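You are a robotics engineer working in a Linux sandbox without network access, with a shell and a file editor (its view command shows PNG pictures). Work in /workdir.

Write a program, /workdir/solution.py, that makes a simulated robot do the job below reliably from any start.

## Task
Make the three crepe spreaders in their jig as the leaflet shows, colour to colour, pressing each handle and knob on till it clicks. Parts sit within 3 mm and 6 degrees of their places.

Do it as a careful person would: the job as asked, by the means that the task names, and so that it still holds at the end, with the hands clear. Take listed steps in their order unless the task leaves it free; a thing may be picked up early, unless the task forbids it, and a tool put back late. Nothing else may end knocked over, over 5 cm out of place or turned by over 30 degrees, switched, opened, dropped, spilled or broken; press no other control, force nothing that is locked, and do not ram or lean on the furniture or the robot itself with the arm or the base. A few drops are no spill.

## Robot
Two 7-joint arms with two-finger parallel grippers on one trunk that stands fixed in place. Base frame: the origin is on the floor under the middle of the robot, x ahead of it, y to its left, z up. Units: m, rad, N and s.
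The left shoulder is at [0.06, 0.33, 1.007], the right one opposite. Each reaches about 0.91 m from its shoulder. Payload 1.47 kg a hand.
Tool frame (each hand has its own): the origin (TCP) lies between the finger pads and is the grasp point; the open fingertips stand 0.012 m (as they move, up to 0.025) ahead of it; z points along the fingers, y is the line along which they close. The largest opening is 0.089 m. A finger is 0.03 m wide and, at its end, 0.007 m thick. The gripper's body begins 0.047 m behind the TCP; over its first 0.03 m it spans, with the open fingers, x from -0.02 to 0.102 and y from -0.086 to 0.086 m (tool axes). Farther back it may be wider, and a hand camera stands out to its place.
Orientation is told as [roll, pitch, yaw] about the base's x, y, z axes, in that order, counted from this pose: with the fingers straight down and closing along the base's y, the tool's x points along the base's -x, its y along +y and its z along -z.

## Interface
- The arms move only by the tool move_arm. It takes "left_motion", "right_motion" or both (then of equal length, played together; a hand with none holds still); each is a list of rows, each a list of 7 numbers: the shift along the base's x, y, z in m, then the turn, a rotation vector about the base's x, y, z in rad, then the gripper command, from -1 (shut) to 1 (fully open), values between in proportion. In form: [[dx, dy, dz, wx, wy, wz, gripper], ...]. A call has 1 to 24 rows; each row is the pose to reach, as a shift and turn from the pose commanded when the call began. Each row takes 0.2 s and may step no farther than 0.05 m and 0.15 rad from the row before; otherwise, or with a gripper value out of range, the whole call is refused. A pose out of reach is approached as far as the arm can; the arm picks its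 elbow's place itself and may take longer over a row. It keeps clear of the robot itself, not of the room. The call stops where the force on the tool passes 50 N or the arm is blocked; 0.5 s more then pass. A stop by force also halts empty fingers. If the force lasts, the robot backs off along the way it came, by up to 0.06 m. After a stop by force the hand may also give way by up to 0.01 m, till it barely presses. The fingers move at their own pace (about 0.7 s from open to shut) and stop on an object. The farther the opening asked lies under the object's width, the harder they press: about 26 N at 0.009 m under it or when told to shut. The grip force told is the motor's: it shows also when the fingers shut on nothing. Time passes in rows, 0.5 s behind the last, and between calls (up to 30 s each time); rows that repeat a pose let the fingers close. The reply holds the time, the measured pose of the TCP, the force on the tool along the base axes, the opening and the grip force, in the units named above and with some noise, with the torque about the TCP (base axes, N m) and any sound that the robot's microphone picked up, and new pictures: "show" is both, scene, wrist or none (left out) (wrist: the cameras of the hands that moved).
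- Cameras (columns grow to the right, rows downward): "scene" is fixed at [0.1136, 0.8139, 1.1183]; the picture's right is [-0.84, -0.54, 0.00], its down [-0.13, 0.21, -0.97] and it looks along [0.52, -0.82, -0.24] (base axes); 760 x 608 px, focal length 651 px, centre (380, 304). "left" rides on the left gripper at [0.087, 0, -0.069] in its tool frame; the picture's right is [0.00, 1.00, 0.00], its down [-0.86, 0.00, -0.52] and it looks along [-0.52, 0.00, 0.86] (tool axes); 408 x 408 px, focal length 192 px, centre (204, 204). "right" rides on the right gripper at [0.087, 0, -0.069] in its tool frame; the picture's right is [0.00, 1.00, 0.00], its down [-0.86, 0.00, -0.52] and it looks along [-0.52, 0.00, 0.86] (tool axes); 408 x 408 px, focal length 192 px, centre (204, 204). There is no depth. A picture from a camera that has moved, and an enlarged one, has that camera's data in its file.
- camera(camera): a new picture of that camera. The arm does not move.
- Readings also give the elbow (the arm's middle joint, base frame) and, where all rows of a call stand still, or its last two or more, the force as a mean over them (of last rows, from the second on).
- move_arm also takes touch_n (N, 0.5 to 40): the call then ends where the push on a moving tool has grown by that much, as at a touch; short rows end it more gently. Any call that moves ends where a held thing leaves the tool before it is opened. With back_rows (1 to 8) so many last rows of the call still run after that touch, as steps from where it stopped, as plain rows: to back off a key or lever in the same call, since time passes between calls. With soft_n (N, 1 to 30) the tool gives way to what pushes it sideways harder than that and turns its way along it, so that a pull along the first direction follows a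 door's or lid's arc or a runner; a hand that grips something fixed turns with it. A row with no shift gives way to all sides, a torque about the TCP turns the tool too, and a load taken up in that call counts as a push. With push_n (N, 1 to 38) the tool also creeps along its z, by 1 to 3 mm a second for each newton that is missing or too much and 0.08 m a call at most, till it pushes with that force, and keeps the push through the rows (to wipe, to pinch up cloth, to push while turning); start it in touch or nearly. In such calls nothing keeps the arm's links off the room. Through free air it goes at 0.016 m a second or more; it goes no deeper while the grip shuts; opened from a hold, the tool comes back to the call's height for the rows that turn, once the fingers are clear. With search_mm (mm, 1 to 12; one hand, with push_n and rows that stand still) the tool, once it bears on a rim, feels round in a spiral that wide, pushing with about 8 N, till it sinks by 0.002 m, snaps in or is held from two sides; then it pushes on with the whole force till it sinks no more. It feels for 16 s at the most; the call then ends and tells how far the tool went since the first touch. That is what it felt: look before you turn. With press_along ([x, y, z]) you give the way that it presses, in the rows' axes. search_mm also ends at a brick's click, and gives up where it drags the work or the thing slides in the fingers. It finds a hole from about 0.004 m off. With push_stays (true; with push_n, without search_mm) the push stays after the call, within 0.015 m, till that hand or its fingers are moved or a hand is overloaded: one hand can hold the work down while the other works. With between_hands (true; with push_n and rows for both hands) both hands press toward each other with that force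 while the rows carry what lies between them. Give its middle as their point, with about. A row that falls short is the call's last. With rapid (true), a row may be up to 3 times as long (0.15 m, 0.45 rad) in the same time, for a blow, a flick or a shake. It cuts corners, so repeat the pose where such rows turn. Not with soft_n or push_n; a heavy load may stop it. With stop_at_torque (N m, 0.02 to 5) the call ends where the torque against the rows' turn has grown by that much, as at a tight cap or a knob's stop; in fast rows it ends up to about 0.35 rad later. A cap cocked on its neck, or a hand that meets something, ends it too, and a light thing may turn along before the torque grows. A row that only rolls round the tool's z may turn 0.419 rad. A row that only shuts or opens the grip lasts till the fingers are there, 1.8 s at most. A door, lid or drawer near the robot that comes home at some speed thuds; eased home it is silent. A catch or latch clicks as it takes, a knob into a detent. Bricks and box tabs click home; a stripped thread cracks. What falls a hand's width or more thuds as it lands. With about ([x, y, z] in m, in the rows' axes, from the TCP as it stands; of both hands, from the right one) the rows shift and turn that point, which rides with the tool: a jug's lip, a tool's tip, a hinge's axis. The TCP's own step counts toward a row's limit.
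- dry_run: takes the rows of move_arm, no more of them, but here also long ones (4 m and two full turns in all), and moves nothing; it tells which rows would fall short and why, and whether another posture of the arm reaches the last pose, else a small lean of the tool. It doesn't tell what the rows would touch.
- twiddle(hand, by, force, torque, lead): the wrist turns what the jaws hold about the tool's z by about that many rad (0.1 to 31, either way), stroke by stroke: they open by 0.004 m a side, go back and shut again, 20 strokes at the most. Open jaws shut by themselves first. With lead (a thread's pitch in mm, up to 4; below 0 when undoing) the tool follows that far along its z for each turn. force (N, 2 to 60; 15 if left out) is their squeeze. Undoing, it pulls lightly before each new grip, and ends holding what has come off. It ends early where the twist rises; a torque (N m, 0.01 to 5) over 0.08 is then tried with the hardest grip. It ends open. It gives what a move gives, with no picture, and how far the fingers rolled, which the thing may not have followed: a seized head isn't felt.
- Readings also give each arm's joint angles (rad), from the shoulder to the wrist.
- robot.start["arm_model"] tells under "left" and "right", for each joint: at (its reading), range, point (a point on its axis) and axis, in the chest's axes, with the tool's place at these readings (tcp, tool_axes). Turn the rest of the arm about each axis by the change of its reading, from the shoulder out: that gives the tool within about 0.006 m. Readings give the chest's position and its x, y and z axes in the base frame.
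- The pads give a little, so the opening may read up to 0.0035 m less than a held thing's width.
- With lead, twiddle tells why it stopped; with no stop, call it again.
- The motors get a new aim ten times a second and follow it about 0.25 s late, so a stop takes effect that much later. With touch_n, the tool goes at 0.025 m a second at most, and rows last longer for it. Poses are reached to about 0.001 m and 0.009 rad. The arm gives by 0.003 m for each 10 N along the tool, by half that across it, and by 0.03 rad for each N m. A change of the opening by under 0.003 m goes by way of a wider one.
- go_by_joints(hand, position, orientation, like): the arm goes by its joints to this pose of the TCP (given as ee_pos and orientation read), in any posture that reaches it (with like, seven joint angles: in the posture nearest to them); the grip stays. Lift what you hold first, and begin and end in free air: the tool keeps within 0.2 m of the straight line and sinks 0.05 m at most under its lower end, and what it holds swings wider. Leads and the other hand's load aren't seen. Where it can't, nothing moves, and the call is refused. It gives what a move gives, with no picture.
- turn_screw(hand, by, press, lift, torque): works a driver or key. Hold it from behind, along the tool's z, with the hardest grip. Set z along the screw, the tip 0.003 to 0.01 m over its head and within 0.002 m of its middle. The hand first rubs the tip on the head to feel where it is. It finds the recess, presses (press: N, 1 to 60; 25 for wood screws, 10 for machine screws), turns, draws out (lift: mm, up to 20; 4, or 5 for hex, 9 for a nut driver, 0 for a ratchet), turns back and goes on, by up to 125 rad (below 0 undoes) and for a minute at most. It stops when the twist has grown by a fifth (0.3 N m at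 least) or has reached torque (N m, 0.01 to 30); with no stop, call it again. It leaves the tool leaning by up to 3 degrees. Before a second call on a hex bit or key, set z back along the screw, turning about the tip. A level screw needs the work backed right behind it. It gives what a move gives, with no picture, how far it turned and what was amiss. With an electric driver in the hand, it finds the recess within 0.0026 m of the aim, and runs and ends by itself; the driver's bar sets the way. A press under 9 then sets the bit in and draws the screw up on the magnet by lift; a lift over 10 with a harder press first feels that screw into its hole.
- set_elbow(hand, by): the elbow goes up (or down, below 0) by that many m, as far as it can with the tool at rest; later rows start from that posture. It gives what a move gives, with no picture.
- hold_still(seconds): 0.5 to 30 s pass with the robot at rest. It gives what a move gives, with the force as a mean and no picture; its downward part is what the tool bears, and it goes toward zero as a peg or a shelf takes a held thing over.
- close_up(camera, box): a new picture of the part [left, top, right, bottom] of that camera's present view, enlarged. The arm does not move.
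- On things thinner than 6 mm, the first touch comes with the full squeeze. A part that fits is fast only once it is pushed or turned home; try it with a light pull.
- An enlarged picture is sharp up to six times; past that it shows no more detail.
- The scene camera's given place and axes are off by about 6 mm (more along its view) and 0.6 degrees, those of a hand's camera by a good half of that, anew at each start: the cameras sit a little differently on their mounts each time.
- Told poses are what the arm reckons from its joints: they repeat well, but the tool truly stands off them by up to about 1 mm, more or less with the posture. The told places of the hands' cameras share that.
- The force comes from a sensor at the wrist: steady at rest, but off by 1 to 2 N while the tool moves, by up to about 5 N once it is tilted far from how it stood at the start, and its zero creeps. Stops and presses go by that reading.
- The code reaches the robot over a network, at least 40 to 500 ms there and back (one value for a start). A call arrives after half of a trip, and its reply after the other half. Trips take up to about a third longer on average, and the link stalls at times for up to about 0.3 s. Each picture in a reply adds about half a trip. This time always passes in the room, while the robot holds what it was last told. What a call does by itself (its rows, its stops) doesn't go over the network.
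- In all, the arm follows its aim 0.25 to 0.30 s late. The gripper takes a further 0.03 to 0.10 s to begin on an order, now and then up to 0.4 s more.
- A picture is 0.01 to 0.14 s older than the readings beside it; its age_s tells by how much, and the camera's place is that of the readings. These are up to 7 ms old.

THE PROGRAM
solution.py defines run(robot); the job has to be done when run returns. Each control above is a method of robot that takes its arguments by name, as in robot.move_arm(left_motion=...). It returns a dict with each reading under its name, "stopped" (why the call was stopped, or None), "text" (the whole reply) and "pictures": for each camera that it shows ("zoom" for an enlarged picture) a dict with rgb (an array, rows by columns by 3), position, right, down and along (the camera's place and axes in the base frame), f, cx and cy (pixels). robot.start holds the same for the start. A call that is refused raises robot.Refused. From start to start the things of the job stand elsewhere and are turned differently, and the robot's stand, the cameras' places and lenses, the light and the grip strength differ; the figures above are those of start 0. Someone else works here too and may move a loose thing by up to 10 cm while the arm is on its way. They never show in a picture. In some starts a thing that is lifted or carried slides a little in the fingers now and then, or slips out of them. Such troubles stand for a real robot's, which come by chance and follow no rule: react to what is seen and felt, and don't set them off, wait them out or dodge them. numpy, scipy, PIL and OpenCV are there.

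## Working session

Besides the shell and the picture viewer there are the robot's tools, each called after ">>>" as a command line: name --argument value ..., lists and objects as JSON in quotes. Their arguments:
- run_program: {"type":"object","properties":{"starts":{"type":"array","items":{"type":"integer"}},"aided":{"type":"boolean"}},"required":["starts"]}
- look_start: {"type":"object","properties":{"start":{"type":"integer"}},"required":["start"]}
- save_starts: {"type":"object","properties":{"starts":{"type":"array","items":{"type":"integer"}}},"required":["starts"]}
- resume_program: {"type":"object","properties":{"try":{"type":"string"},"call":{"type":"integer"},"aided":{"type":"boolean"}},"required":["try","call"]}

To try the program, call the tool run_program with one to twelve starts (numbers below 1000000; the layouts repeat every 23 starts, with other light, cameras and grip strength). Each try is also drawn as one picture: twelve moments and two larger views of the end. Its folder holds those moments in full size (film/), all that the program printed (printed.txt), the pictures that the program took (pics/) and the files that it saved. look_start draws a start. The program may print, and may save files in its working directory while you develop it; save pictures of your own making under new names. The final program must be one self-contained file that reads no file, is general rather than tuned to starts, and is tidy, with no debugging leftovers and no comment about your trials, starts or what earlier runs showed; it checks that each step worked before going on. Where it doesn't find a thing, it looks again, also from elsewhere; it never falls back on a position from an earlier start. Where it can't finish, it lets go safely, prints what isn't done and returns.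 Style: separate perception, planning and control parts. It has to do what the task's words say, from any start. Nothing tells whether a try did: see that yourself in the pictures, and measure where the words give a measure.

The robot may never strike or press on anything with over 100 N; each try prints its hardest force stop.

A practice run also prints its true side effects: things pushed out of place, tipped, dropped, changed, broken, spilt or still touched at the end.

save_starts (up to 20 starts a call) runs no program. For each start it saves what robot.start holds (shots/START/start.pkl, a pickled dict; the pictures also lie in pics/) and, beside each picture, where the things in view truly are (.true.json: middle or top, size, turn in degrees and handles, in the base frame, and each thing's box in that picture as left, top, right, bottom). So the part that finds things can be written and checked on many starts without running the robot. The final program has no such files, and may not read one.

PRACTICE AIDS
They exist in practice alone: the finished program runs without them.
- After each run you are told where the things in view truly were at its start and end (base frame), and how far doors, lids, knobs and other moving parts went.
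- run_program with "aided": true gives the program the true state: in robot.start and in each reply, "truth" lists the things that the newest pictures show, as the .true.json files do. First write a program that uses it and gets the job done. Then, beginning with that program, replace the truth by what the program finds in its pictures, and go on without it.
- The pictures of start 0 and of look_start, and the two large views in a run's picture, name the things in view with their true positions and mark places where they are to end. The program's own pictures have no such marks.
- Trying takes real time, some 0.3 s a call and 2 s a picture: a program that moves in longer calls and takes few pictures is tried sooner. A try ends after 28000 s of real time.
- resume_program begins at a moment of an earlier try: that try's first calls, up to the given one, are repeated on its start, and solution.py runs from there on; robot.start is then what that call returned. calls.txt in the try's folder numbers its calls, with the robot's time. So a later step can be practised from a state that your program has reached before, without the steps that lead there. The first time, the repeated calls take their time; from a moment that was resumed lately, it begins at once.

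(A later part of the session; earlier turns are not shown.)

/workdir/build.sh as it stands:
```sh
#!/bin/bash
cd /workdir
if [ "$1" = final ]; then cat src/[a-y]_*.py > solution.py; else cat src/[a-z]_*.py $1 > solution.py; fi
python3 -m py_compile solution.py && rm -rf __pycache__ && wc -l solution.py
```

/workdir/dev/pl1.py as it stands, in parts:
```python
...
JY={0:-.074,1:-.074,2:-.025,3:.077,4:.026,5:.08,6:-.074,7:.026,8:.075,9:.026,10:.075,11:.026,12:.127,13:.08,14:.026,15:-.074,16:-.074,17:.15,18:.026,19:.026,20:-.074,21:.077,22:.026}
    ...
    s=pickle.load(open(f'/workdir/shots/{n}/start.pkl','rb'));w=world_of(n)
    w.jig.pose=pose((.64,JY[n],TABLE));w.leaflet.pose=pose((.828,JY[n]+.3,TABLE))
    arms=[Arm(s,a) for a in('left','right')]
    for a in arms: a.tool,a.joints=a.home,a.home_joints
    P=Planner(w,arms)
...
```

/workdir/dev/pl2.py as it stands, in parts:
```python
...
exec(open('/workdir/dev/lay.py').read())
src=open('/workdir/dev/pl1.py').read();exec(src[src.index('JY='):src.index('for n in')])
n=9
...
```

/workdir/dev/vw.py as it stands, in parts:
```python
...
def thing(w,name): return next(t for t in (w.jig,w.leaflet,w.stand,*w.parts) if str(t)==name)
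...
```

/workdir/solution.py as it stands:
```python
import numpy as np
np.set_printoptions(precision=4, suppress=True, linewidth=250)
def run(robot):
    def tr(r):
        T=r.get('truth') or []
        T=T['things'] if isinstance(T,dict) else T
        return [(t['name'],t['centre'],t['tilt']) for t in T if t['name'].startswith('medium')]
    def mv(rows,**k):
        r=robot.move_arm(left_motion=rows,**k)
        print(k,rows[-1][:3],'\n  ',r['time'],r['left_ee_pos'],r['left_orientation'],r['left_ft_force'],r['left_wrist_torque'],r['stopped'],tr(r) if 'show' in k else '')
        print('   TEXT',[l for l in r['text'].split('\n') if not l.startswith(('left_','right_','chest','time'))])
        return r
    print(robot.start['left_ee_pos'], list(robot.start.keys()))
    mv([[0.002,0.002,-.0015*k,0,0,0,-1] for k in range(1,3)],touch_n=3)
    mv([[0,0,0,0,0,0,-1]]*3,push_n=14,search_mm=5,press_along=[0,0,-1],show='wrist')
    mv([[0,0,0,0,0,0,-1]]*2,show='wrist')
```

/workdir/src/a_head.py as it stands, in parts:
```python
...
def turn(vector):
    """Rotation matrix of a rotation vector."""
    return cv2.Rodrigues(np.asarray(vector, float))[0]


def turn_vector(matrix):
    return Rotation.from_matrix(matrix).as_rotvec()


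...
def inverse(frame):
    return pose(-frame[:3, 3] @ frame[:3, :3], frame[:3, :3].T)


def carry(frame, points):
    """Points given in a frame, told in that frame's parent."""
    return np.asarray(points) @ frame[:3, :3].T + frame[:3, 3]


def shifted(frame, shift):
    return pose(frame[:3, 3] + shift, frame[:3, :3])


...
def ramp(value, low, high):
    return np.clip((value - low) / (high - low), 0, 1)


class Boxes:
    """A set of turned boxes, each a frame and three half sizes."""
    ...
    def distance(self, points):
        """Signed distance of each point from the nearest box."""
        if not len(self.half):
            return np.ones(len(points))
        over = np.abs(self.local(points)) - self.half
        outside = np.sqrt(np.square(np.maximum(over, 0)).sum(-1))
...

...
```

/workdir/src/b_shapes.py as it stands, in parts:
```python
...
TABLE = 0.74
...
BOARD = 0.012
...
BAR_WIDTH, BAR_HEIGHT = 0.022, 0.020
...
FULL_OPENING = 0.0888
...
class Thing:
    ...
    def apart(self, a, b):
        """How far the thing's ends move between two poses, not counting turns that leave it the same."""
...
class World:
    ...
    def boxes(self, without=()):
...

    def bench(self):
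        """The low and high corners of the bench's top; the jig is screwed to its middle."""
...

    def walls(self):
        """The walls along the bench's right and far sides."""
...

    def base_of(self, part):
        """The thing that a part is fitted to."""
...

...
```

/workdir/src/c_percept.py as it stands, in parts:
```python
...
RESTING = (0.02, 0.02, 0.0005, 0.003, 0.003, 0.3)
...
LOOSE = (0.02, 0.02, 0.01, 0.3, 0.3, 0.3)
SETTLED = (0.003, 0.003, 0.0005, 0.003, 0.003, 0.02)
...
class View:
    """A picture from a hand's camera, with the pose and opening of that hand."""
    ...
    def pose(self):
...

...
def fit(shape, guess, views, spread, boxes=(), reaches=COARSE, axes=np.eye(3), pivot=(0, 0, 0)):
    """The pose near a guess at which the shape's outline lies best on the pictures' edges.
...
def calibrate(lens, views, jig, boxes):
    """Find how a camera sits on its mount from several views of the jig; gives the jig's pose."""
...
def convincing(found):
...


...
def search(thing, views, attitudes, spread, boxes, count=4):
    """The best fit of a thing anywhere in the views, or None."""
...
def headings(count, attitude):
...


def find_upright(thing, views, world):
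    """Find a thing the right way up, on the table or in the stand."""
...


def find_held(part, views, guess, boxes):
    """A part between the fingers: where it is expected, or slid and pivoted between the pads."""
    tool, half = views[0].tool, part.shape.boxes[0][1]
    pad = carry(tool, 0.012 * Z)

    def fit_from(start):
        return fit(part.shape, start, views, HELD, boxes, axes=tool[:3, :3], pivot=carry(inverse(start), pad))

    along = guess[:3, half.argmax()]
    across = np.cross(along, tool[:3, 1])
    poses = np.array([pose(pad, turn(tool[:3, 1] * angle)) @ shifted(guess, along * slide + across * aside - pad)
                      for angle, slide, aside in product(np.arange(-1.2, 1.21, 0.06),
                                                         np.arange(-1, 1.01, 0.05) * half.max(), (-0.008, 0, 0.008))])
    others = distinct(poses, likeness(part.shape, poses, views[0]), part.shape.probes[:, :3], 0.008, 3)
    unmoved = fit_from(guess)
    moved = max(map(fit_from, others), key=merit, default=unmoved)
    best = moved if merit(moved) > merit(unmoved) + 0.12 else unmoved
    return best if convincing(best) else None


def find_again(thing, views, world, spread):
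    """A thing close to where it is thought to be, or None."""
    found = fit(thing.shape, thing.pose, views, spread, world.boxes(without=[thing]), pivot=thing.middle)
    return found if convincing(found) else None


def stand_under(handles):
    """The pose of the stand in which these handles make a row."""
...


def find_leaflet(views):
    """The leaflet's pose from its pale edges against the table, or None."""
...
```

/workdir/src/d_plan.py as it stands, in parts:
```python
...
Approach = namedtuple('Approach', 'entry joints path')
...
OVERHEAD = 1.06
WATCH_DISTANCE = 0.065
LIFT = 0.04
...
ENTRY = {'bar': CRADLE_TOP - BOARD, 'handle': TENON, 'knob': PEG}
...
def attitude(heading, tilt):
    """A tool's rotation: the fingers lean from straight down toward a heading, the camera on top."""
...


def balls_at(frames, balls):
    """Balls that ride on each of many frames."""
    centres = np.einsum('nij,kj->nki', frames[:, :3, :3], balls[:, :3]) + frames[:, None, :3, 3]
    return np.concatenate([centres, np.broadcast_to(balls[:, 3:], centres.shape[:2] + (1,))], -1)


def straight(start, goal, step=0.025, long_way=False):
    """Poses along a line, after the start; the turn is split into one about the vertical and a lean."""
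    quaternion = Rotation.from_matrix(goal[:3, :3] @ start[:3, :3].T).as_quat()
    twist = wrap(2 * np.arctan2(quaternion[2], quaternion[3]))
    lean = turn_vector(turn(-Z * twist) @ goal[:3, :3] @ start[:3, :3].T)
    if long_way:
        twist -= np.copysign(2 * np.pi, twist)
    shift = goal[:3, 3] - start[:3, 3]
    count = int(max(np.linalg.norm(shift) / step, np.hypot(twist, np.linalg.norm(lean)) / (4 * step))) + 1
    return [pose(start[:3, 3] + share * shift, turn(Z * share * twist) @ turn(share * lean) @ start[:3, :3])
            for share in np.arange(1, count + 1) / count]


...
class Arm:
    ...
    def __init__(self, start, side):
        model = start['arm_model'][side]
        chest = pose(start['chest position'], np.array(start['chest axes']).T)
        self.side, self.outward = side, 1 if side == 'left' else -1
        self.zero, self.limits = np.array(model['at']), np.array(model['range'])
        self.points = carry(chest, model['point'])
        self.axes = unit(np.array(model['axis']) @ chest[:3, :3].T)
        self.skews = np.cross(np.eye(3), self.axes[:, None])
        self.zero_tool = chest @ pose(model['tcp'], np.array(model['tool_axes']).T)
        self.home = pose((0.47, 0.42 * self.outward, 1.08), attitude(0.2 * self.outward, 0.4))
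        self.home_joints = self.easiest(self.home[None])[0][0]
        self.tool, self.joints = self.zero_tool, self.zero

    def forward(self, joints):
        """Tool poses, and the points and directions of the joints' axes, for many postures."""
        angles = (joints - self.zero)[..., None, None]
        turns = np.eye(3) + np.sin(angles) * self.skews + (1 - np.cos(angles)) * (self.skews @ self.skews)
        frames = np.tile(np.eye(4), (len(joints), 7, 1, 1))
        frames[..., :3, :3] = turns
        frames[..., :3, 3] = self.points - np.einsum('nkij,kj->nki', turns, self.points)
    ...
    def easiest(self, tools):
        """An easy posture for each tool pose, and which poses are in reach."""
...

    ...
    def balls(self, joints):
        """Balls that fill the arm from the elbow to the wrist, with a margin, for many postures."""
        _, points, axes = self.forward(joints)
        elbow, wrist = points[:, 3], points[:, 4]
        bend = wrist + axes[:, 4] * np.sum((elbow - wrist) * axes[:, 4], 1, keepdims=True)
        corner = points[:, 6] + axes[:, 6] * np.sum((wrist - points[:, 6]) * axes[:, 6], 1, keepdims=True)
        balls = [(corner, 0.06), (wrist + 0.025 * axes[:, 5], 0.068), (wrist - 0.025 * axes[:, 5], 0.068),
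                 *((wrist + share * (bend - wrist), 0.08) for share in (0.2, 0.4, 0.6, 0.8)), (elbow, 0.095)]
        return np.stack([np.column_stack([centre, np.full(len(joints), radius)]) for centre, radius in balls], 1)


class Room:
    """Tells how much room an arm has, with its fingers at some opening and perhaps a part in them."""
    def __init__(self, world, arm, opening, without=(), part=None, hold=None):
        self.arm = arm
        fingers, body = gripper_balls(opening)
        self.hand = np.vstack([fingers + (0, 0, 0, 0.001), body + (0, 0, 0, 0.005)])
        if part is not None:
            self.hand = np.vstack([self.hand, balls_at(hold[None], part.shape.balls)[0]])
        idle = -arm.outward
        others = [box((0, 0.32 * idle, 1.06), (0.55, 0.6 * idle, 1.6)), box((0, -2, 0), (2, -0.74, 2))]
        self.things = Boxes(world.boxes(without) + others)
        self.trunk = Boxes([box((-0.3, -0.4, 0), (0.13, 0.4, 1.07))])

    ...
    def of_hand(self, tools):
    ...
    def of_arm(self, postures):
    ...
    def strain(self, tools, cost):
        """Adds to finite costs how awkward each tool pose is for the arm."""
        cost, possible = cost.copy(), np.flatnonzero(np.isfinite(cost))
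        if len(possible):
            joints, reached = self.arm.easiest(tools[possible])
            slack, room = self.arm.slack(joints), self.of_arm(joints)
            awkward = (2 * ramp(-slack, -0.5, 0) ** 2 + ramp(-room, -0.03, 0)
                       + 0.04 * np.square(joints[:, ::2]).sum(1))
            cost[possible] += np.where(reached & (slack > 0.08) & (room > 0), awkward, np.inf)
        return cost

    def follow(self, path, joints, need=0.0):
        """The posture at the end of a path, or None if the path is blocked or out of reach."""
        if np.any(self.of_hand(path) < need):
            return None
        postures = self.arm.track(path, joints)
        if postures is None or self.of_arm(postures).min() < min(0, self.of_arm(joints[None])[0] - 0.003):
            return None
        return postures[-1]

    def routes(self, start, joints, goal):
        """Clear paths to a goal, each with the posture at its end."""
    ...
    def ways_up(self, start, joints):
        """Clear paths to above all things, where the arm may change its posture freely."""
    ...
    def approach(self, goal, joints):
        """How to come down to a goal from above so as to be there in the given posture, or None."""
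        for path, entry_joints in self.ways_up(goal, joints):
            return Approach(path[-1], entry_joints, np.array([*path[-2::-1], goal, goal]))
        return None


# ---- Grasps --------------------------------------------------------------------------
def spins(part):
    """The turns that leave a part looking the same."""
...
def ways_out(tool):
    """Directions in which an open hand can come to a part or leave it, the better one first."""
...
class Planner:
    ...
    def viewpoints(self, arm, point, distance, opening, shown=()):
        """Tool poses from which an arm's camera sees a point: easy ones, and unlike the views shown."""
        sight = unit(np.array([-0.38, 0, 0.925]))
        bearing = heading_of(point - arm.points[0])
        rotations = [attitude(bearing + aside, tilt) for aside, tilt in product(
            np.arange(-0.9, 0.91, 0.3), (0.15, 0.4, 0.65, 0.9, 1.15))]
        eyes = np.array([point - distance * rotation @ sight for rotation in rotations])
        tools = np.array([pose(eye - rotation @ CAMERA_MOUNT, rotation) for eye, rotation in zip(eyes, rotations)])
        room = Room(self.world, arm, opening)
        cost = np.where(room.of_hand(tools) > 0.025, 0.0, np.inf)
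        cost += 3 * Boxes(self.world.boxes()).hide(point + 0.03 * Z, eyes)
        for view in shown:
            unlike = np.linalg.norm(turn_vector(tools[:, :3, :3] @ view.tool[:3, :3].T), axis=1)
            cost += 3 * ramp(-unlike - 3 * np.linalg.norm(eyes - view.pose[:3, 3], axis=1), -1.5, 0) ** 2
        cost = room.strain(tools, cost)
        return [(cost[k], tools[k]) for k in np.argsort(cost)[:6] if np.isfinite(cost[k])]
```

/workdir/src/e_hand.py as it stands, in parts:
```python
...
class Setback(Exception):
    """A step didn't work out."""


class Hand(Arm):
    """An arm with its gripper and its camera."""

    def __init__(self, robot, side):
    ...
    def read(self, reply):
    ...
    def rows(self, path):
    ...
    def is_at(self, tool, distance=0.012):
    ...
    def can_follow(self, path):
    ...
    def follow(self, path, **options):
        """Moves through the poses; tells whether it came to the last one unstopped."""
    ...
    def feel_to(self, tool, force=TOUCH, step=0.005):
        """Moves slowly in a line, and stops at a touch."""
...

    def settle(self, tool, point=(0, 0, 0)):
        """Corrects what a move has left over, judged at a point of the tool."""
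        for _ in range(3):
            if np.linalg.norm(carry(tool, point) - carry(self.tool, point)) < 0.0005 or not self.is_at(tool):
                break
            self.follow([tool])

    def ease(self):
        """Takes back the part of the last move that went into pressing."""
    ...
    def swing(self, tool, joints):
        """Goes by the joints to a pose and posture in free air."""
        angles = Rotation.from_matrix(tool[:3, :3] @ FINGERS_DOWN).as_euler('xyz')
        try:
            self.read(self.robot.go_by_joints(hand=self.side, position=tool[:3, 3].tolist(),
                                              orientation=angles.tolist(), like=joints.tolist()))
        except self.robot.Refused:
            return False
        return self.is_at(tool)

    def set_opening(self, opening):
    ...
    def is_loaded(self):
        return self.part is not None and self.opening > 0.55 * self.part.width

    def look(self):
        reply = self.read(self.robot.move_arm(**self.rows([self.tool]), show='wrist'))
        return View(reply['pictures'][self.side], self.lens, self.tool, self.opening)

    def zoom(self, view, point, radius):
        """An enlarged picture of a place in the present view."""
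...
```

View /tmp/o.png

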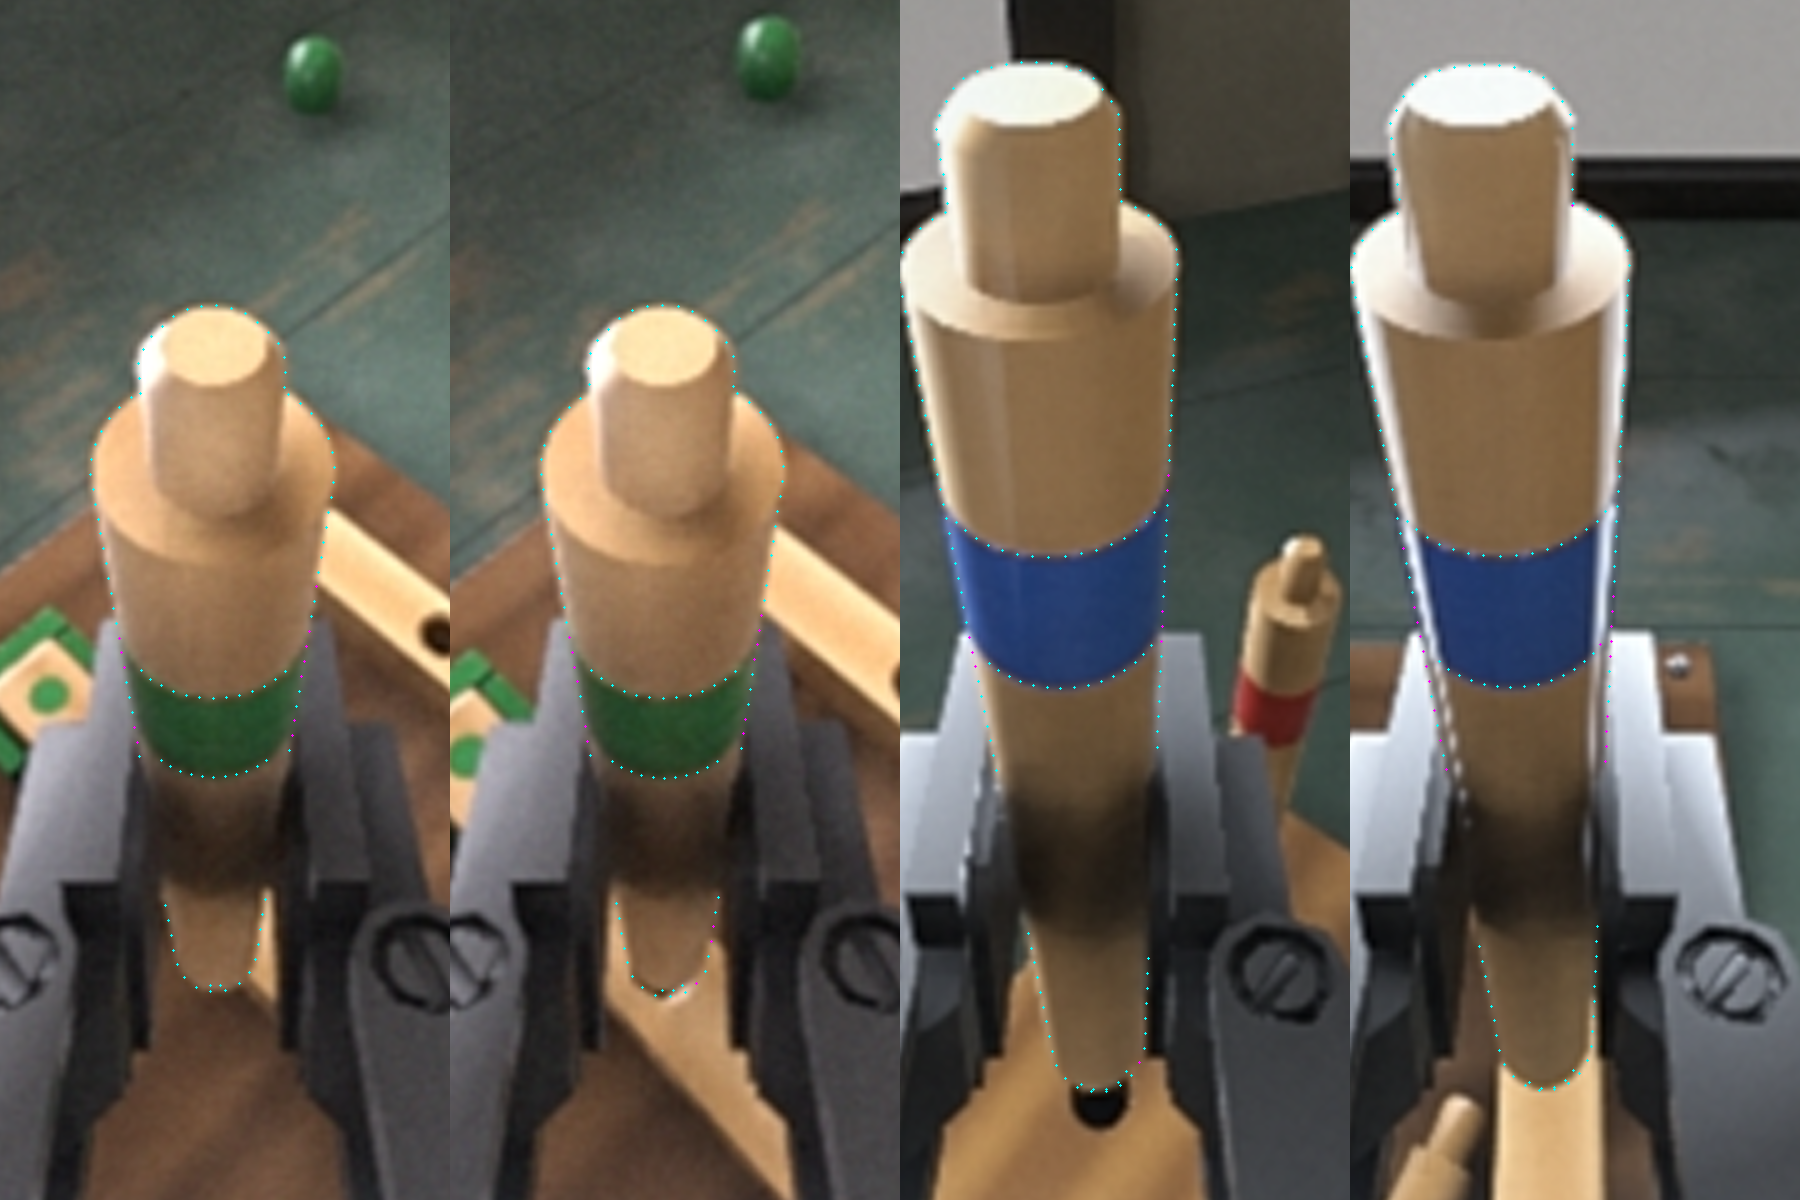

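```bash
cd /workdir && python3 - <<'EOF'
def sub(path, old, new, count=1):
    s=open(path).read()
    assert old in s, (path, old)
    open(path,'w').write(s.replace(old,new,count))
B='src/b_shapes.py';C='src/c_percept.py';D='src/d_plan.py';E='src/e_hand.py'

# ---------------- planning
sub(D,"""def balls_at(frames, balls):""",'''def home_of(world, outward):
    """Where a hand waits: high up, to its own side, and clear of the wall."""
    y = max(0.42 * outward, world.bench()[0][1] + 0.17)
    return pose((0.47, y, 1.08), attitude(0.2 * outward, 0.4))


def balls_at(frames, balls):''')
sub(D,"""        self.home = pose((0.47, 0.42 * self.outward, 1.08), attitude(0.2 * self.outward, 0.4))
        self.home_joints = self.easiest(self.home[None])[0][0]
        self.tool, self.joints = self.zero_tool, self.zero
""","""        self.tool, self.joints = self.zero_tool, self.zero
        self.home = self.home_joints = None
        self.shunned = []

    def set_home(self, world):
        self.home = home_of(world, self.outward)
        self.home_joints = self.easiest(self.home[None])[0][0]
""")
sub(D,"""for share in (0.2, 0.4, 0.6, 0.8)), (elbow, 0.095)]""","""for share in (0.2, 0.4, 0.6, 0.8)),
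                 (bend, 0.07), (elbow, 0.095)]""")
sub(D,"""        others = [box((0, 0.32 * idle, 1.06), (0.55, 0.6 * idle, 1.6)), box((0, -2, 0), (2, -0.74, 2))]
        self.things = Boxes(world.boxes(without) + others)
""","""        other_arm = box((0, home_of(world, idle)[1, 3] - 0.1 * idle, 1.06), (0.55, 0.6 * idle, 1.6))
        self.things = Boxes(world.boxes(without) + world.walls() + [other_arm])
""")
sub(D,"""            cost[possible] += np.where(reached & (slack > 0.08) & (room > 0), awkward, np.inf)
        return cost
""","""            cost[possible] += np.where(reached & (slack > 0.08) & (room > 0), awkward, np.inf)
        for tool in self.arm.shunned:
            cost += 3 * ramp(-unlikeness(tools, tool), -0.9, 0)
        return cost

    def can_swing(self, start, end):
        \"\"\"Whether the way is clear when all joints go evenly from one posture to another.\"\"\"
        postures = np.linspace(start, end, 25)
        gaps = np.minimum(self.of_hand(self.arm.forward(postures)[0]) - 0.015, self.of_arm(postures))
        return gaps.min() > min(0, gaps[0] - 0.003)
""")
sub(D,"""def straight(start, goal""",'''def unlikeness(tools, other):
    """How much each tool pose differs from another; a radian counts as much as 0.15 m."""
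    return (np.linalg.norm(turn_vector(tools[:, :3, :3] @ other[:3, :3].T), axis=1)
            + np.linalg.norm(tools[:, :3, 3] - other[:3, 3], axis=1) / 0.15)


def straight(start, goal''')
sub(D,"""        for path, entry_joints in self.ways_up(goal, joints):
            return Approach(path[-1], entry_joints, np.array([*path[-2::-1], goal, goal]))
        return None
""","""        for path, entry_joints in self.ways_up(goal, joints):
            if self.can_swing(self.arm.home_joints, entry_joints):
                return Approach(path[-1], entry_joints, np.array([*path[-2::-1], goal, goal]))
        return None
""")
sub(D,"""            unlike = np.linalg.norm(turn_vector(tools[:, :3, :3] @ view.tool[:3, :3].T), axis=1)
            cost += 3 * ramp(-unlike - 3 * np.linalg.norm(eyes - view.pose[:3, 3], axis=1), -1.5, 0) ** 2
""","""            cost += 3 * ramp(-unlikeness(tools, view.tool), -1.8, 0) ** 2
""")
s=open(D).read()
s=s.rstrip('\n')+'''

    def free_spots(self, part, near):
        """Poses in which a part can rest on the table with room around it, close to a point."""
        low, high = self.world.bench()
        spots = np.array([(x, y, TABLE) for x in np.arange(low[0] + 0.14, high[0] - 0.25, 0.03)
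                          for y in np.arange(low[1] + 0.22, high[1] - 0.15, 0.03)])
        room = Boxes(self.world.boxes(without=[part])).distance(spots + 0.01 * Z) - part.shape.boxes[0][1].max()
        cost = np.linalg.norm(spots - near, axis=1) + 6 * np.maximum(0.07 - room, 0)
        rest = {'bar': pose(Z * BAR_HEIGHT), 'knob': np.eye(4),
                'handle': pose(Z * part.width / 2, turn(Y * np.pi / 2)) @ pose(-part.middle)}[part.kind]
        poses = []
        for _ in range(3):
            spot = spots[cost.argmin()]
            poses += list(pose(spot) @ headings(1 if part.kind == 'knob' else 8, rest))
            cost[np.linalg.norm(spots - spot, axis=1) < 0.08] = np.inf
        return poses

    def lookouts(self, near):
        """Points of the bench to look at for a lost thing, the likeliest first."""
        low, high = self.world.bench()
        points = [np.array([x, y, TABLE]) for x in np.linspace(low[0] + 0.16, high[0] - 0.2, 3)
                  for y in np.linspace(low[1] + 0.18, high[1] - 0.18, 4)]
        return [np.array([*near[:2], TABLE])] * 3 + sorted(points, key=lambda point: np.linalg.norm(point - near))


'''
open(D,'w').write(s)

# ---------------- hand
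sub(E,'''    def settle(self, tool, point=(0, 0, 0)):
        """Corrects what a move has left over, judged at a point of the tool."""
        for _ in range(3):
            if np.linalg.norm(carry(tool, point) - carry(self.tool, point)) < 0.0005 or not self.is_at(tool):
                break
            self.follow([tool])
''','''    def settle(self, tool):
        """Corrects what a move has left over."""
        for _ in range(2):
            if self.is_at(tool) and not self.is_at(tool, 0.0012):
                self.follow([tool])

    def feel_round(self, force, millimetres):
        """Presses down, feeling round on a rim till the held part sinks in."""
        self.read(self.robot.move_arm(**self.rows([self.tool] * 3), push_n=force, search_mm=millimetres,
                                      press_along=[0, 0, -1]))
''')
sub(E,"""            self.read(self.robot.go_by_joints(hand=self.side, position=tool[:3, 3].tolist(),
                                              orientation=angles.tolist(), like=joints.tolist()))
        except self.robot.Refused:
            return False
        return self.is_at(tool)""","""            reply = self.read(self.robot.go_by_joints(hand=self.side, position=tool[:3, 3].tolist(),
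                                                      orientation=angles.tolist(), like=joints.tolist()))
        except self.robot.Refused:
            return False
        return self.is_at(tool) and not reply['stopped']""")
sub(E,"self.opening > 0.55 * self.part.width","self.opening > 0.003")
sub(E,"""        reply = self.read(self.robot.move_arm(**self.rows([self.tool]), show='wrist'))
        return View(reply['pictures'][self.side], self.lens, self.tool, self.opening)
""","""        return self.view_in(self.read(self.robot.move_arm(**self.rows([self.tool]), show='wrist')))

    def view_in(self, reply):
        return View(reply['pictures'][self.side], self.lens, self.tool, self.opening)
""")

# ---------------- perception
sub(C,'''def find_again(thing, views, world, spread):
    """A thing close to where it is thought to be, or None."""
    found = fit(thing.shape, thing.pose, views, spread, world.boxes(without=[thing]), pivot=thing.middle)
    return found if convincing(found) else None
''','''def find_again(thing, views, world, spread):
    """A thing close to where it is thought to be, or None. A fitted part needn't show its colour."""
    found = fit(thing.shape, thing.pose, views, spread, world.boxes(without=[thing]), pivot=thing.middle)
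    return found if convincing(found) or (thing.fitted and found.support > 0.7 and found.count >= 12) else None
''')
sub(C,'''def find_held(part''','''def fallen_attitudes(part):
    """Rotations and heights in which a dropped part may lie: on the table, the board or other parts."""
    if part.kind == 'handle':
        leans = [turn(Y * (np.pi / 2 - rise)) for rise in (-0.3, -0.15, 0, 0.15, 0.3, 0.5, 0.8, 1.1, 1.35, 1.57)]
    elif part.kind == 'bar':
        leans = [turn(Y * rise) @ turn(X * roll) for rise in (-0.16, 0, 0.16) for roll in (0, -1.57, 1.57)]
    else:
        leans = [np.eye(3), turn(Y * np.pi / 2)]
    attitudes = []
    for lean, height in product(leans, (0, BOARD, 0.028)):
        lowest = (part.shape.balls[:, :3] @ lean[2] - part.shape.balls[:, 3]).min()
        attitudes.append(headings(8 if part.kind == 'knob' else 90, pose(Z * (TABLE + height - lowest), lean)))
    return np.concatenate(attitudes)


def find_anyhow(part, views, world):
    """Find a part however it lies."""
    return search(part, views, fallen_attitudes(part), LOOSE, world.boxes(without=[part]), count=6)


def find_held(part''')
EOF
cat > src/f_job.py <<'EOF'
# ======================================================================================
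# Control: the job
# ======================================================================================

ATTEMPTS = 8
PRESSES = (18, 28)


class Job:
    def __init__(self, robot):
        self.robot, self.world = robot, World()
        self.hands = [Hand(robot, side) for side in ('left', 'right')]
        self.planner = Planner(self.world, self.hands)

    # ---- Getting about -----------------------------------------------------------------

    def room(self, hand):
        if hand.part is None:
            return Room(self.world, hand, hand.asked)
        return Room(self.world, hand, hand.opening, [hand.part], hand.part, hand.hold)

    def take_one_of(self, hand, routes):
        """Follows the first route that the robot finds in reach; tells whether it came to its end."""
        for path, _ in islice(routes, 4):
            if hand.can_follow(list(path)):
                return hand.follow(path)
        return False

    def rise(self, hand):
        """Brings a hand above all things: by a planned way, or else feeling its way."""
        if hand.tool[2, 3] < OVERHEAD - 0.01:
            if not self.take_one_of(hand, self.room(hand).ways_up(hand.tool, hand.joints)):
                goal = shifted(hand.tool, (min(0.55 - hand.tool[0, 3], 0), 0, OVERHEAD - hand.tool[2, 3]))
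                hand.feel_to(shifted(hand.tool, Z * min(0.15, OVERHEAD - hand.tool[2, 3])), force=15)
                hand.feel_to(goal, force=15)
        if hand.tool[2, 3] < OVERHEAD - 0.04:
            raise Setback(f'the {hand.side} hand has no way up')

    def go_home(self, hand):
        if hand.is_at(hand.home):
            return
        self.rise(hand)
        room = self.room(hand)
        if not room.can_swing(hand.joints, hand.home_joints):
            aside = pose((0.5, hand.home[1, 3] - 0.1 * hand.outward, 1.12), hand.tool[:3, :3])
            self.take_one_of(hand, room.routes(hand.tool, hand.joints, aside))
        if not hand.swing(hand.home, hand.home_joints):
            raise Setback(f'the {hand.side} hand has no way home')

    def make_way_for(self, hand):
        for other in self.hands:
            if other is not hand:
                self.go_home(other)

    def swing(self, hand, tool, joints):
        """Brings a hand to a pose above all things, in the given posture."""
        self.make_way_for(hand)
        self.rise(hand)
        if not self.room(hand).can_swing(hand.joints, joints):
            self.go_home(hand)
        if not hand.swing(tool, joints):
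            raise Setback('the arm could not take its posture')

    def come_down(self, hand, approach, opening):
        try:
            self.swing(hand, approach.entry, approach.joints)
            hand.asked = opening
            if not hand.follow(approach.path):
                raise Setback('the way down was blocked')
        except Setback:
            hand.shunned.append(approach.path[-1])
            raise

    def look_at(self, point, distance, shown=(), hands=None):
        """A list with a view of a point, unlike the views shown; empty if no camera can be brought there."""
        options = [(cost + 0.4 * hand.is_at(hand.home), hand, tool) for hand in hands or self.hands
                   for cost, tool in self.planner.viewpoints(hand, point, distance, FULL_OPENING, shown)]
        for _, hand, tool in sorted(options, key=lambda option: option[0])[:5]:
            room = Room(self.world, hand, FULL_OPENING)
            approach = room.approach(tool, hand.easiest(tool[None])[0][0])
            if approach:
                self.make_way_for(hand)
                if not self.take_one_of(hand, islice(room.routes(hand.tool, hand.joints, tool), 1)):
                    self.come_down(hand, approach, FULL_OPENING)
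                elif hand.asked < FULL_OPENING:
                    hand.set_opening(FULL_OPENING)
                return [hand.look()]
        return []

    # ---- Finding things ----------------------------------------------------------------

    def first_views(self):
        """Views that need no sideways move, for as long as the walls aren't known."""
        for hand in self.hands:
            yield hand.view_in(self.robot.start)
        for hand in self.hands:
            yield hand.look()
        for lean, hand in product((-0.3 * Y, 0.3 * Y, 0.3 * X), self.hands):
            level = hand.tool
            hand.follow(straight(level, pose(level[:3, 3], turn(-lean * hand.outward) @ level[:3, :3])))
            yield hand.look()
            hand.follow(straight(hand.tool, level))

    def find_jig(self):
        jig = self.world.jig
        for view in self.first_views():
            found = find_upright(jig, [view], self.world)
            if found and found.count > 70:
                jig.pose = found.pose
                return
        raise Setback("the jig wasn't found")

    def get_ready(self):
        """Finds the jig, brings the hands up, finds the other things and calibrates the cameras."""
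        world = self.world
        self.find_jig()
        for hand in self.hands:
            hand.set_home(world)
            hand.follow(straight(hand.tool, shifted(hand.tool, Z * max(OVERHEAD + 0.03 - hand.tool[2, 3], 0.01))))
        for hand in self.hands:
            self.go_home(hand)
        views = []
        for aside, heading, tilt in ((0.28, -0.2, 0.8), (0.12, 0.0, 0.6), (0.36, -0.4, 0.6), (0.08, 0.3, 0.9)):
            for hand in self.hands:
                tool = pose((0.46, world.jig.pose[1, 3] + aside * hand.outward, OVERHEAD + 0.01),
                            attitude(heading * hand.outward, tilt))
                joints = hand.easiest(tool[None])[0][0]
                if self.room(hand).can_swing(hand.home_joints, joints):
                    self.swing(hand, tool, joints)
                    views.append(hand.look())
            self.survey(views)
            if world.leaflet.pose is not None and world.stand.pose is not None:
                break
        for hand in self.hands[::-1]:
            shown = []
            for _ in range(4):
                shown += self.look_at(world.jig.pose[:3, 3], 0.27, shown, [hand])
            own = [view for view in views if view.lens is hand.lens]
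            world.jig.pose = calibrate(hand.lens, shown + own, world.jig, world.boxes(without=[world.jig]))
            views += shown
        self.survey(views)

    def survey(self, views):
        """Updates the loose things from wide views."""
        world = self.world
        found = find_leaflet(views)
        world.leaflet.pose = world.leaflet.pose if found is None else found
        for part in (*world.handles.values(), *world.bars.values(), *world.knobs.values()):
            found = part.pose is not None and find_again(part, views, world, RESTING)
            found = found or find_upright(part, views, world)
            if found:
                part.pose = found.pose
            if part.kind == 'handle' and all(handle.pose is not None for handle in world.handles.values()):
                world.stand.pose = stand_under(world.handles.values())

    def find(self, part):
        """Looks for a part, first where it was last seen and then all over the bench."""
        world, views = self.world, []
        for point in self.planner.lookouts(part.last_seen):
            wide = self.look_at(point, 0.32, views)
            views += wide
            hint = wide and find_anyhow(part, wide, world)
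            if hint:
                close = self.look_at(carry(hint.pose, part.middle), 0.24, wide)
                found = close and find_anyhow(part, close + wide, world)
                if found:
                    part.pose = found.pose
                    return
        raise Lost("it wasn't found")

    def lose(self, part):
        part.last_seen, part.pose, part.fitted = carry(part.pose, part.middle), None, False

    # ---- Handling a part ---------------------------------------------------------------

    def take(self, part, goals):
        """Grasps a part so that it can be brought to one of the goals; gives the hand."""
        for _ in range(4):
            pick = self.planner.pick(part, goals)
            if pick is None:
                self.lose(part)
                raise Setback('no grasp was found')
            hand, expected = pick.arm, part.pose
            self.come_down(hand, pick.approach, pick.opening)
            views = [hand.look()]
            found = find_again(part, views, self.world, RESTING) or find_upright(part, views, self.world)
            if not found:
                self.lose(part)
                raise Setback('it is no longer there')
            part.pose = min(found.pose @ spins(part), key=lambda at: np.linalg.norm(at - expected))
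            if part.apart(expected, part.pose) < 0.012:
                break
        else:
            raise Setback('it kept moving')
        tool = part.pose @ pick.grip
        if not hand.feel_to(tool) and not hand.is_at(tool, 0.003):
            hand.shunned.append(tool)
            hand.feel_to(pick.approach.path[-1])
            self.lose(part)
            raise Setback('the fingers met something')
        hand.settle(tool)
        hand.set_opening(0)
        hand.part, hand.hold = part, inverse(hand.tool) @ part.pose
        if abs(hand.opening - part.width) > 0.004:
            hand.shunned.append(tool)
            self.release(hand)
            self.lose(part)
            raise Setback('the fingers missed it')
        hand.follow(straight(hand.tool, shifted(hand.tool, Z * LIFT), 0.012))
        self.check_hold(hand)
        return hand

    def check_hold(self, hand):
        """Measures how the part lies in the fingers; gives the picture."""
        part = hand.part
        part.pose = hand.tool @ hand.hold
        views = [hand.look()] if hand.is_loaded() else []
        if not hand.is_loaded():
            raise Setback('it slipped out')
        found = find_held(part, views, hand.tool @ hand.hold, self.world.boxes(without=[part]))
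        if not found:
            raise Setback("it isn't seen in the fingers")
        part.pose, hand.hold = found.pose, inverse(hand.tool) @ found.pose
        return views

    def bring(self, hand, goals):
        """Carries the held part to where it overlooks one of the goals; gives the place and the picture."""
        part = hand.part
        for _ in range(4):
            place = self.planner.place(hand, part, hand.hold, goals, hand.tool, hand.joints)
            if place is None:
                raise Setback("it can't be put there as it is held")
            hold = hand.hold
            arrived = self.take_one_of(hand, self.room(hand).routes(hand.tool, hand.joints, place.watch))
            views = self.check_hold(hand)
            if not arrived:
                hand.shunned.append(place.watch)
            elif part.apart(hold, hand.hold) < 0.008:
                return place, views
        raise Setback("it couldn't be brought there")

    def check_base(self, hand, views):
        """Measures anew where the thing is that the held part goes on."""
        part, base = hand.part, self.world.base_of(hand.part)
        if part.kind != 'bar':
            views = views + [hand.zoom(views[0], self.world.seat(part)[:3, 3], 0.025)]
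        found = find_again(base, views, self.world, SETTLED)
        if found:
            base.pose = found.pose

    def insert(self, hand):
        """Brings the held part over its seat and puts it in."""
        part, world = hand.part, self.world
        for attempt in range(4):
            place, views = self.bring(hand, [world.seat(part)])
            self.check_base(hand, views)

            def over(height, spin=place.spin):
                return shifted(world.seat(part) @ spin @ inverse(hand.hold), Z * height)

            hover, hold = ENTRY[part.kind] + 0.005, hand.hold
            arrived = hand.feel_to(over(hover))
            self.check_hold(hand)
            if arrived and part.apart(hold, hand.hold) < 0.004:
                hand.settle(over(hover))
                hand.clicked = False
                if self.lower(hand, over(0), attempt):
                    return
            hand.feel_to(shifted(hand.tool, Z * max(over(hover + 0.012)[2, 3] - hand.tool[2, 3], 0.01)), force=15)
            self.check_hold(hand)
        hand.shunned.append(place.watch)
        raise Setback("it didn't go in")

    def lower(self, hand, seated, attempt):
        """Lowers a bar into its cradles, or presses a handle or knob on; tells whether it is home."""
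        part = hand.part

        def left():
            if not hand.is_loaded():
                raise Setback('it slipped out')
            return hand.tool[2, 3] - seated[2, 3]

        if part.kind == 'bar':
            hand.feel_to(shifted(hand.tool, -Z * (left() + 0.004)), force=5, step=0.0025)
            hand.ease()
            if left() > 0.003:
                hand.feel_round(9, 3)
            return left() < 0.003
        hand.feel_round(14, 4 + attempt)
        for force in PRESSES:
            if not hand.clicked and left() < 0.005:
                hand.feel_to(shifted(hand.tool, -Z * (0.003 + force / 1500)), force, step=0.002)
                hand.ease()
        part.clicked = hand.clicked
        return part.clicked

    def release(self, hand):
        """Opens the fingers and draws the hand away from the part."""
        part = hand.part
        part.pose = hand.tool @ hand.hold
        hand.part = None
        for spare in (0.02, 0.008):
            opening = max(hand.opening, part.width) + spare
            room = Room(self.world, hand, opening, [part])
            if room.of_hand([hand.tool])[0] > 0:
                break
        hand.set_opening(opening)
        paths = [straight(hand.tool, shifted(hand.tool, way * WATCH_DISTANCE), 0.012) for way in ways_out(hand.tool)]
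        least = min(room.of_hand([hand.tool])[0], 0) - 0.002
        hand.follow(next((path for path in paths if room.follow(path, hand.joints, least) is not None), paths[0]))

    def set_down(self, hand):
        """Puts the held part down on a free spot of the table."""
        part = hand.part
        place, _ = self.bring(hand, self.planner.free_spots(part, hand.tool[:3, 3]))
        resting = place.goal @ place.spin @ inverse(hand.hold)
        hand.feel_to(shifted(resting, Z * 0.012))
        hand.feel_to(shifted(resting, -Z * 0.006), force=4, step=0.0025)
        hand.ease()
        self.release(hand)

    def is_seated(self, part, views):
        """Whether the pictures show a part in its place."""
        seat = self.world.seat(part)
        found = fit(part.shape, seat, views, (0.004, 0.004, 0.004, 0.05, 0.05, 0.05),
                    self.world.boxes(without=[part]), pivot=part.middle)
        return convincing(found) and part.apart(seat, found.pose) < 0.004

    # ---- The steps ---------------------------------------------------------------------

    def fit_part(self, part):
        world = self.world
        if part.pose is None:
            self.find(part)
        if part.kind != 'bar' or part.apart(part.pose, world.seat(part)) > 0.003:
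            hand = self.take(part, [world.seat(part)])
            self.insert(hand)
            self.release(hand)
            if not self.is_seated(part, [hand.look()]) and not part.clicked:
                self.lose(part)
                raise Setback("it isn't seen in its place")
        part.pose, part.fitted = world.seat(part), True

    def recover(self):
        """Frees the hands after a setback."""
        for hand in self.hands:
            part = hand.part
            if part is None:
                continue
            try:
                if hand.is_loaded():
                    self.set_down(hand)
            except Setback:
                if hand.is_loaded():
                    hand.feel_to(shifted(hand.tool, -Z * 0.3), force=4)
            if hand.part is not None:
                self.release(hand)
            self.lose(part)

    def do_step(self, parts):
        """Fits the parts of one step of the leaflet; tells whether all are fitted."""
        tries = dict.fromkeys(parts, 0)
        while True:
            waiting = [part for part in parts if not part.fitted and tries[part] < ATTEMPTS]
            if not waiting:
                return all(part.fitted for part in parts)
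            part = min(waiting, key=lambda part: tries[part] // 3)
            tries[part] += 1
            try:
                self.fit_part(part)
            except Setback as setback:
                print(f'{part}: {setback}')
                tries[part] += ATTEMPTS // 2 * isinstance(setback, Lost)
                self.recover()

    def run(self):
        self.get_ready()
        for step in (self.world.bars, self.world.handles, self.world.knobs):
            if not self.do_step(list(step.values())):
                break
        for hand in self.hands:
            self.go_home(hand)


def run(robot):
    job = Job(robot)
    try:
        job.run()
    except Setback as setback:
        print(setback)
    undone = [str(part) for part in job.world.parts if not part.fitted]
    print('Not done: ' + ', '.join(undone) if undone else 'All three spreaders are made.')
EOF
python3 - <<'EOF'
def sub(path, old, new, count=1):
    s=open(path).read()
    assert old in s, (path, old)
    open(path,'w').write(s.replace(old,new,count))
sub('/workdir/src/e_hand.py','''    """A step didn't work out."""
''','''    """A step didn't work out."""


class Lost(Setback):
    """A part is nowhere to be seen."""
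''')
sub('/workdir/dev/pl1.py',"for a in arms: a.tool","for a in arms: a.set_home(w); a.tool")
sub('/workdir/dev/pl1.py',"17:.15","17:.125")
sub('/workdir/dev/pl1.py',"pose((.828,JY[n]+.3,TABLE))","pose((.792,JY[n]+.366,TABLE))")
EOF
cd /workdir; export OMP_NUM_THREADS=1 OPENBLAS_NUM_THREADS=1; python3 - <<'EOF'
import json,glob
for n in range(23):
    T={}
    for f in glob.glob(f'/workdir/shots/{n}/pics/*.true.json'):
        for t in json.load(open(f))['things']: T[t['name']]=t
    t=T.get('spreader leaflet'); print(n,t and (t['centre'],t['yaw']),end=' | ')
EOF
(python3 dev/pl1.py $(seq 0 11) > /tmp/p1.txt & python3 dev/pl1.py $(seq 12 22) > /tmp/p2.txt; wait); grep -h "NO PLAN" /tmp/p[12].txt; cat /tmp/p[12].txt | awk '{print $NF}' | sort -n | tail -3
```

```text
0 None | 1 None | 2 None | 3 None | 4 None | 5 None | 6 None | 7 None | 8 None | 9 None | 10 None | 11 None | 12 None | 13 None | 14 None | 15 ([0.887, 0.16, 0.873], -89.0) | 16 None | 17 None | 18 None | 19 None | 20 None | 21 None | 22 None | 0 red bar NO PLAN [0.768 0.23  0.76 ] 0.3
3.9
4.7
20.9
```

```bash
cd /workdir; cat /tmp/p[12].txt | awk '$NF>2.5' | cut -c1-220; ./build.sh
```

```text
8 red knob right pick [-0.79  0.65] tcp [-0.0012  0.0012  0.0299] open 0.02 place [-0.    0.65] q [ 1.5  0.7 -1.   2.6  0.6 -0.   0.8] [ 2.2  0.9 -2.2  2.4  0.4  0.8  0.6] 4.7
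9 red handle right pick [0.52 1.15] tcp [-0.0059 -0.0034  0.0681] open 0.02 place [0.52 1.15] q [-0.2  0.9  0.1  1.7 -0.9 -0.8  0.4] [-0.3  0.4  0.   1.8 -1.6 -0.7  1.1] 3.5
9 blue handle right pick [0.26 1.3 ] tcp [-0.007  -0.0019  0.087 ] open 0.02 place [0.26 1.3 ] q [ 0.1  0.9  0.   2.  -0.2 -1.1  0. ] [ 0.   0.1  0.   2.4 -0.3 -0.7  0.2] 2.7
9 red knob right pick [-0.79  0.85] tcp [-0.0033  0.0033  0.0292] open 0.02 place [0.26 0.85] q [ 0.3  0.6 -0.   2.6  1.  -0.9  0.1] [ 0.3 -0.1 -0.1  2.1  2.1 -0.9 -1.5] 20.9
9 green knob right pick [0.52 0.65] tcp [-0.0014 -0.0008  0.0299] open 0.02 place [-0.    0.65] q [ 0.2  0.4  0.1  2.7 -0.1 -0.6 -0.1] [ 0.  -0.1  0.2  1.9 -2.9 -0.7  2.7] 2.9
10 blue bar left pick [-1.38  0.  ] tcp [0.     0.     0.0075] open 0.02 place [-0.  0.] q [ 0.1  0.   0.1  2.7 -0.   0.4 -1.2] [ 0.1 -0.4  0.   2.2  0.   1.4 -1.2] 3.7
11 green handle left pick [-0.79  1.15] tcp [-0.0048  0.0048  0.0781] open 0.02 place [-0.26  1.15] q [ 0.6  1.2  0.2  1.2 -0.2 -0.4 -0. ] [ 0.4  0.6  0.3  1.7 -0.2 -0.2  0. ] 2.8
11 blue handle right pick [0.  1.3] tcp [-0.0072  0.      0.087 ] open 0.02 place [0.  1.3] q [ 0.2  0.8  0.   2.2  0.2 -1.1 -0. ] [ 0.2  0.1  0.   2.5  0.4 -0.7 -0.2] 2.7
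11 green knob right pick [0.   0.65] tcp [-0.0016  0.      0.0299] open 0.02 place [0.26 0.65] q [ 0.3  0.6 -0.1  2.3  0.2 -0.4  0. ] [ 1.3 -0.2 -1.1  2.1 -0.6  0.5  0.5] 3.7
21 red knob right pick [0.   0.65] tcp [-0.0016  0.      0.0299] open 0.02 place [0.   0.65] q [ 0.2  0.6 -0.1  2.2  0.1 -0.3  0. ] [ 0.6 -0.  -0.5  2.1 -0.1  0.4  0.2] 3.8
22 red handle right pick [0.52 1.15] tcp [-0.0059 -0.0034  0.0681] open 0.02 place [0.52 1.15] q [-0.2  0.8 -0.   2.1 -0.9 -1.   0.2] [-0.3  0.1 -0.1  2.1 -1.5 -0.8  1. ] 3.9
22 green handle left pick [-0.79  1.15] tcp [-0.0048  0.0048  0.0781] open 0.02 place [-0.26  1.15] q [ 0.6  1.   0.1  1.6 -0.1 -0.6 -0.1] [ 0.5  0.3  0.2  2.  -0.1 -0.3  0. ] 3.9
22 blue handle right pick [0.26 1.15] tcp [-0.0066 -0.0018  0.0881] open 0.02 place [0.26 1.15] q [ 0.   0.6  0.   2.4 -0.2 -1.   0. ] [-0.  -0.2 -0.   2.6 -0.7 -0.5  0.5] 2.9
22 red knob left pick [-1.31  0.65] tcp [-0.0004  0.0016  0.0299] open 0.02 place [-1.57  0.65] q [ 0.6  0.9  0.4  1.8 -0.2 -0.  -0.3] [ 0.2  0.3  0.8  1.8  0.   0.6 -0.4] 3.2
22 blue knob right pick [-0.26  0.65] tcp [-0.0016  0.0004  0.0299] open 0.02 place [-0.    0.65] q [ 0.1  0.5 -0.2  2.4  0.2 -0.4  0. ] [ 1.9  0.3 -2.1  2.2  0.4  0.5 -0.1] 2.6
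1784 solution.py
```

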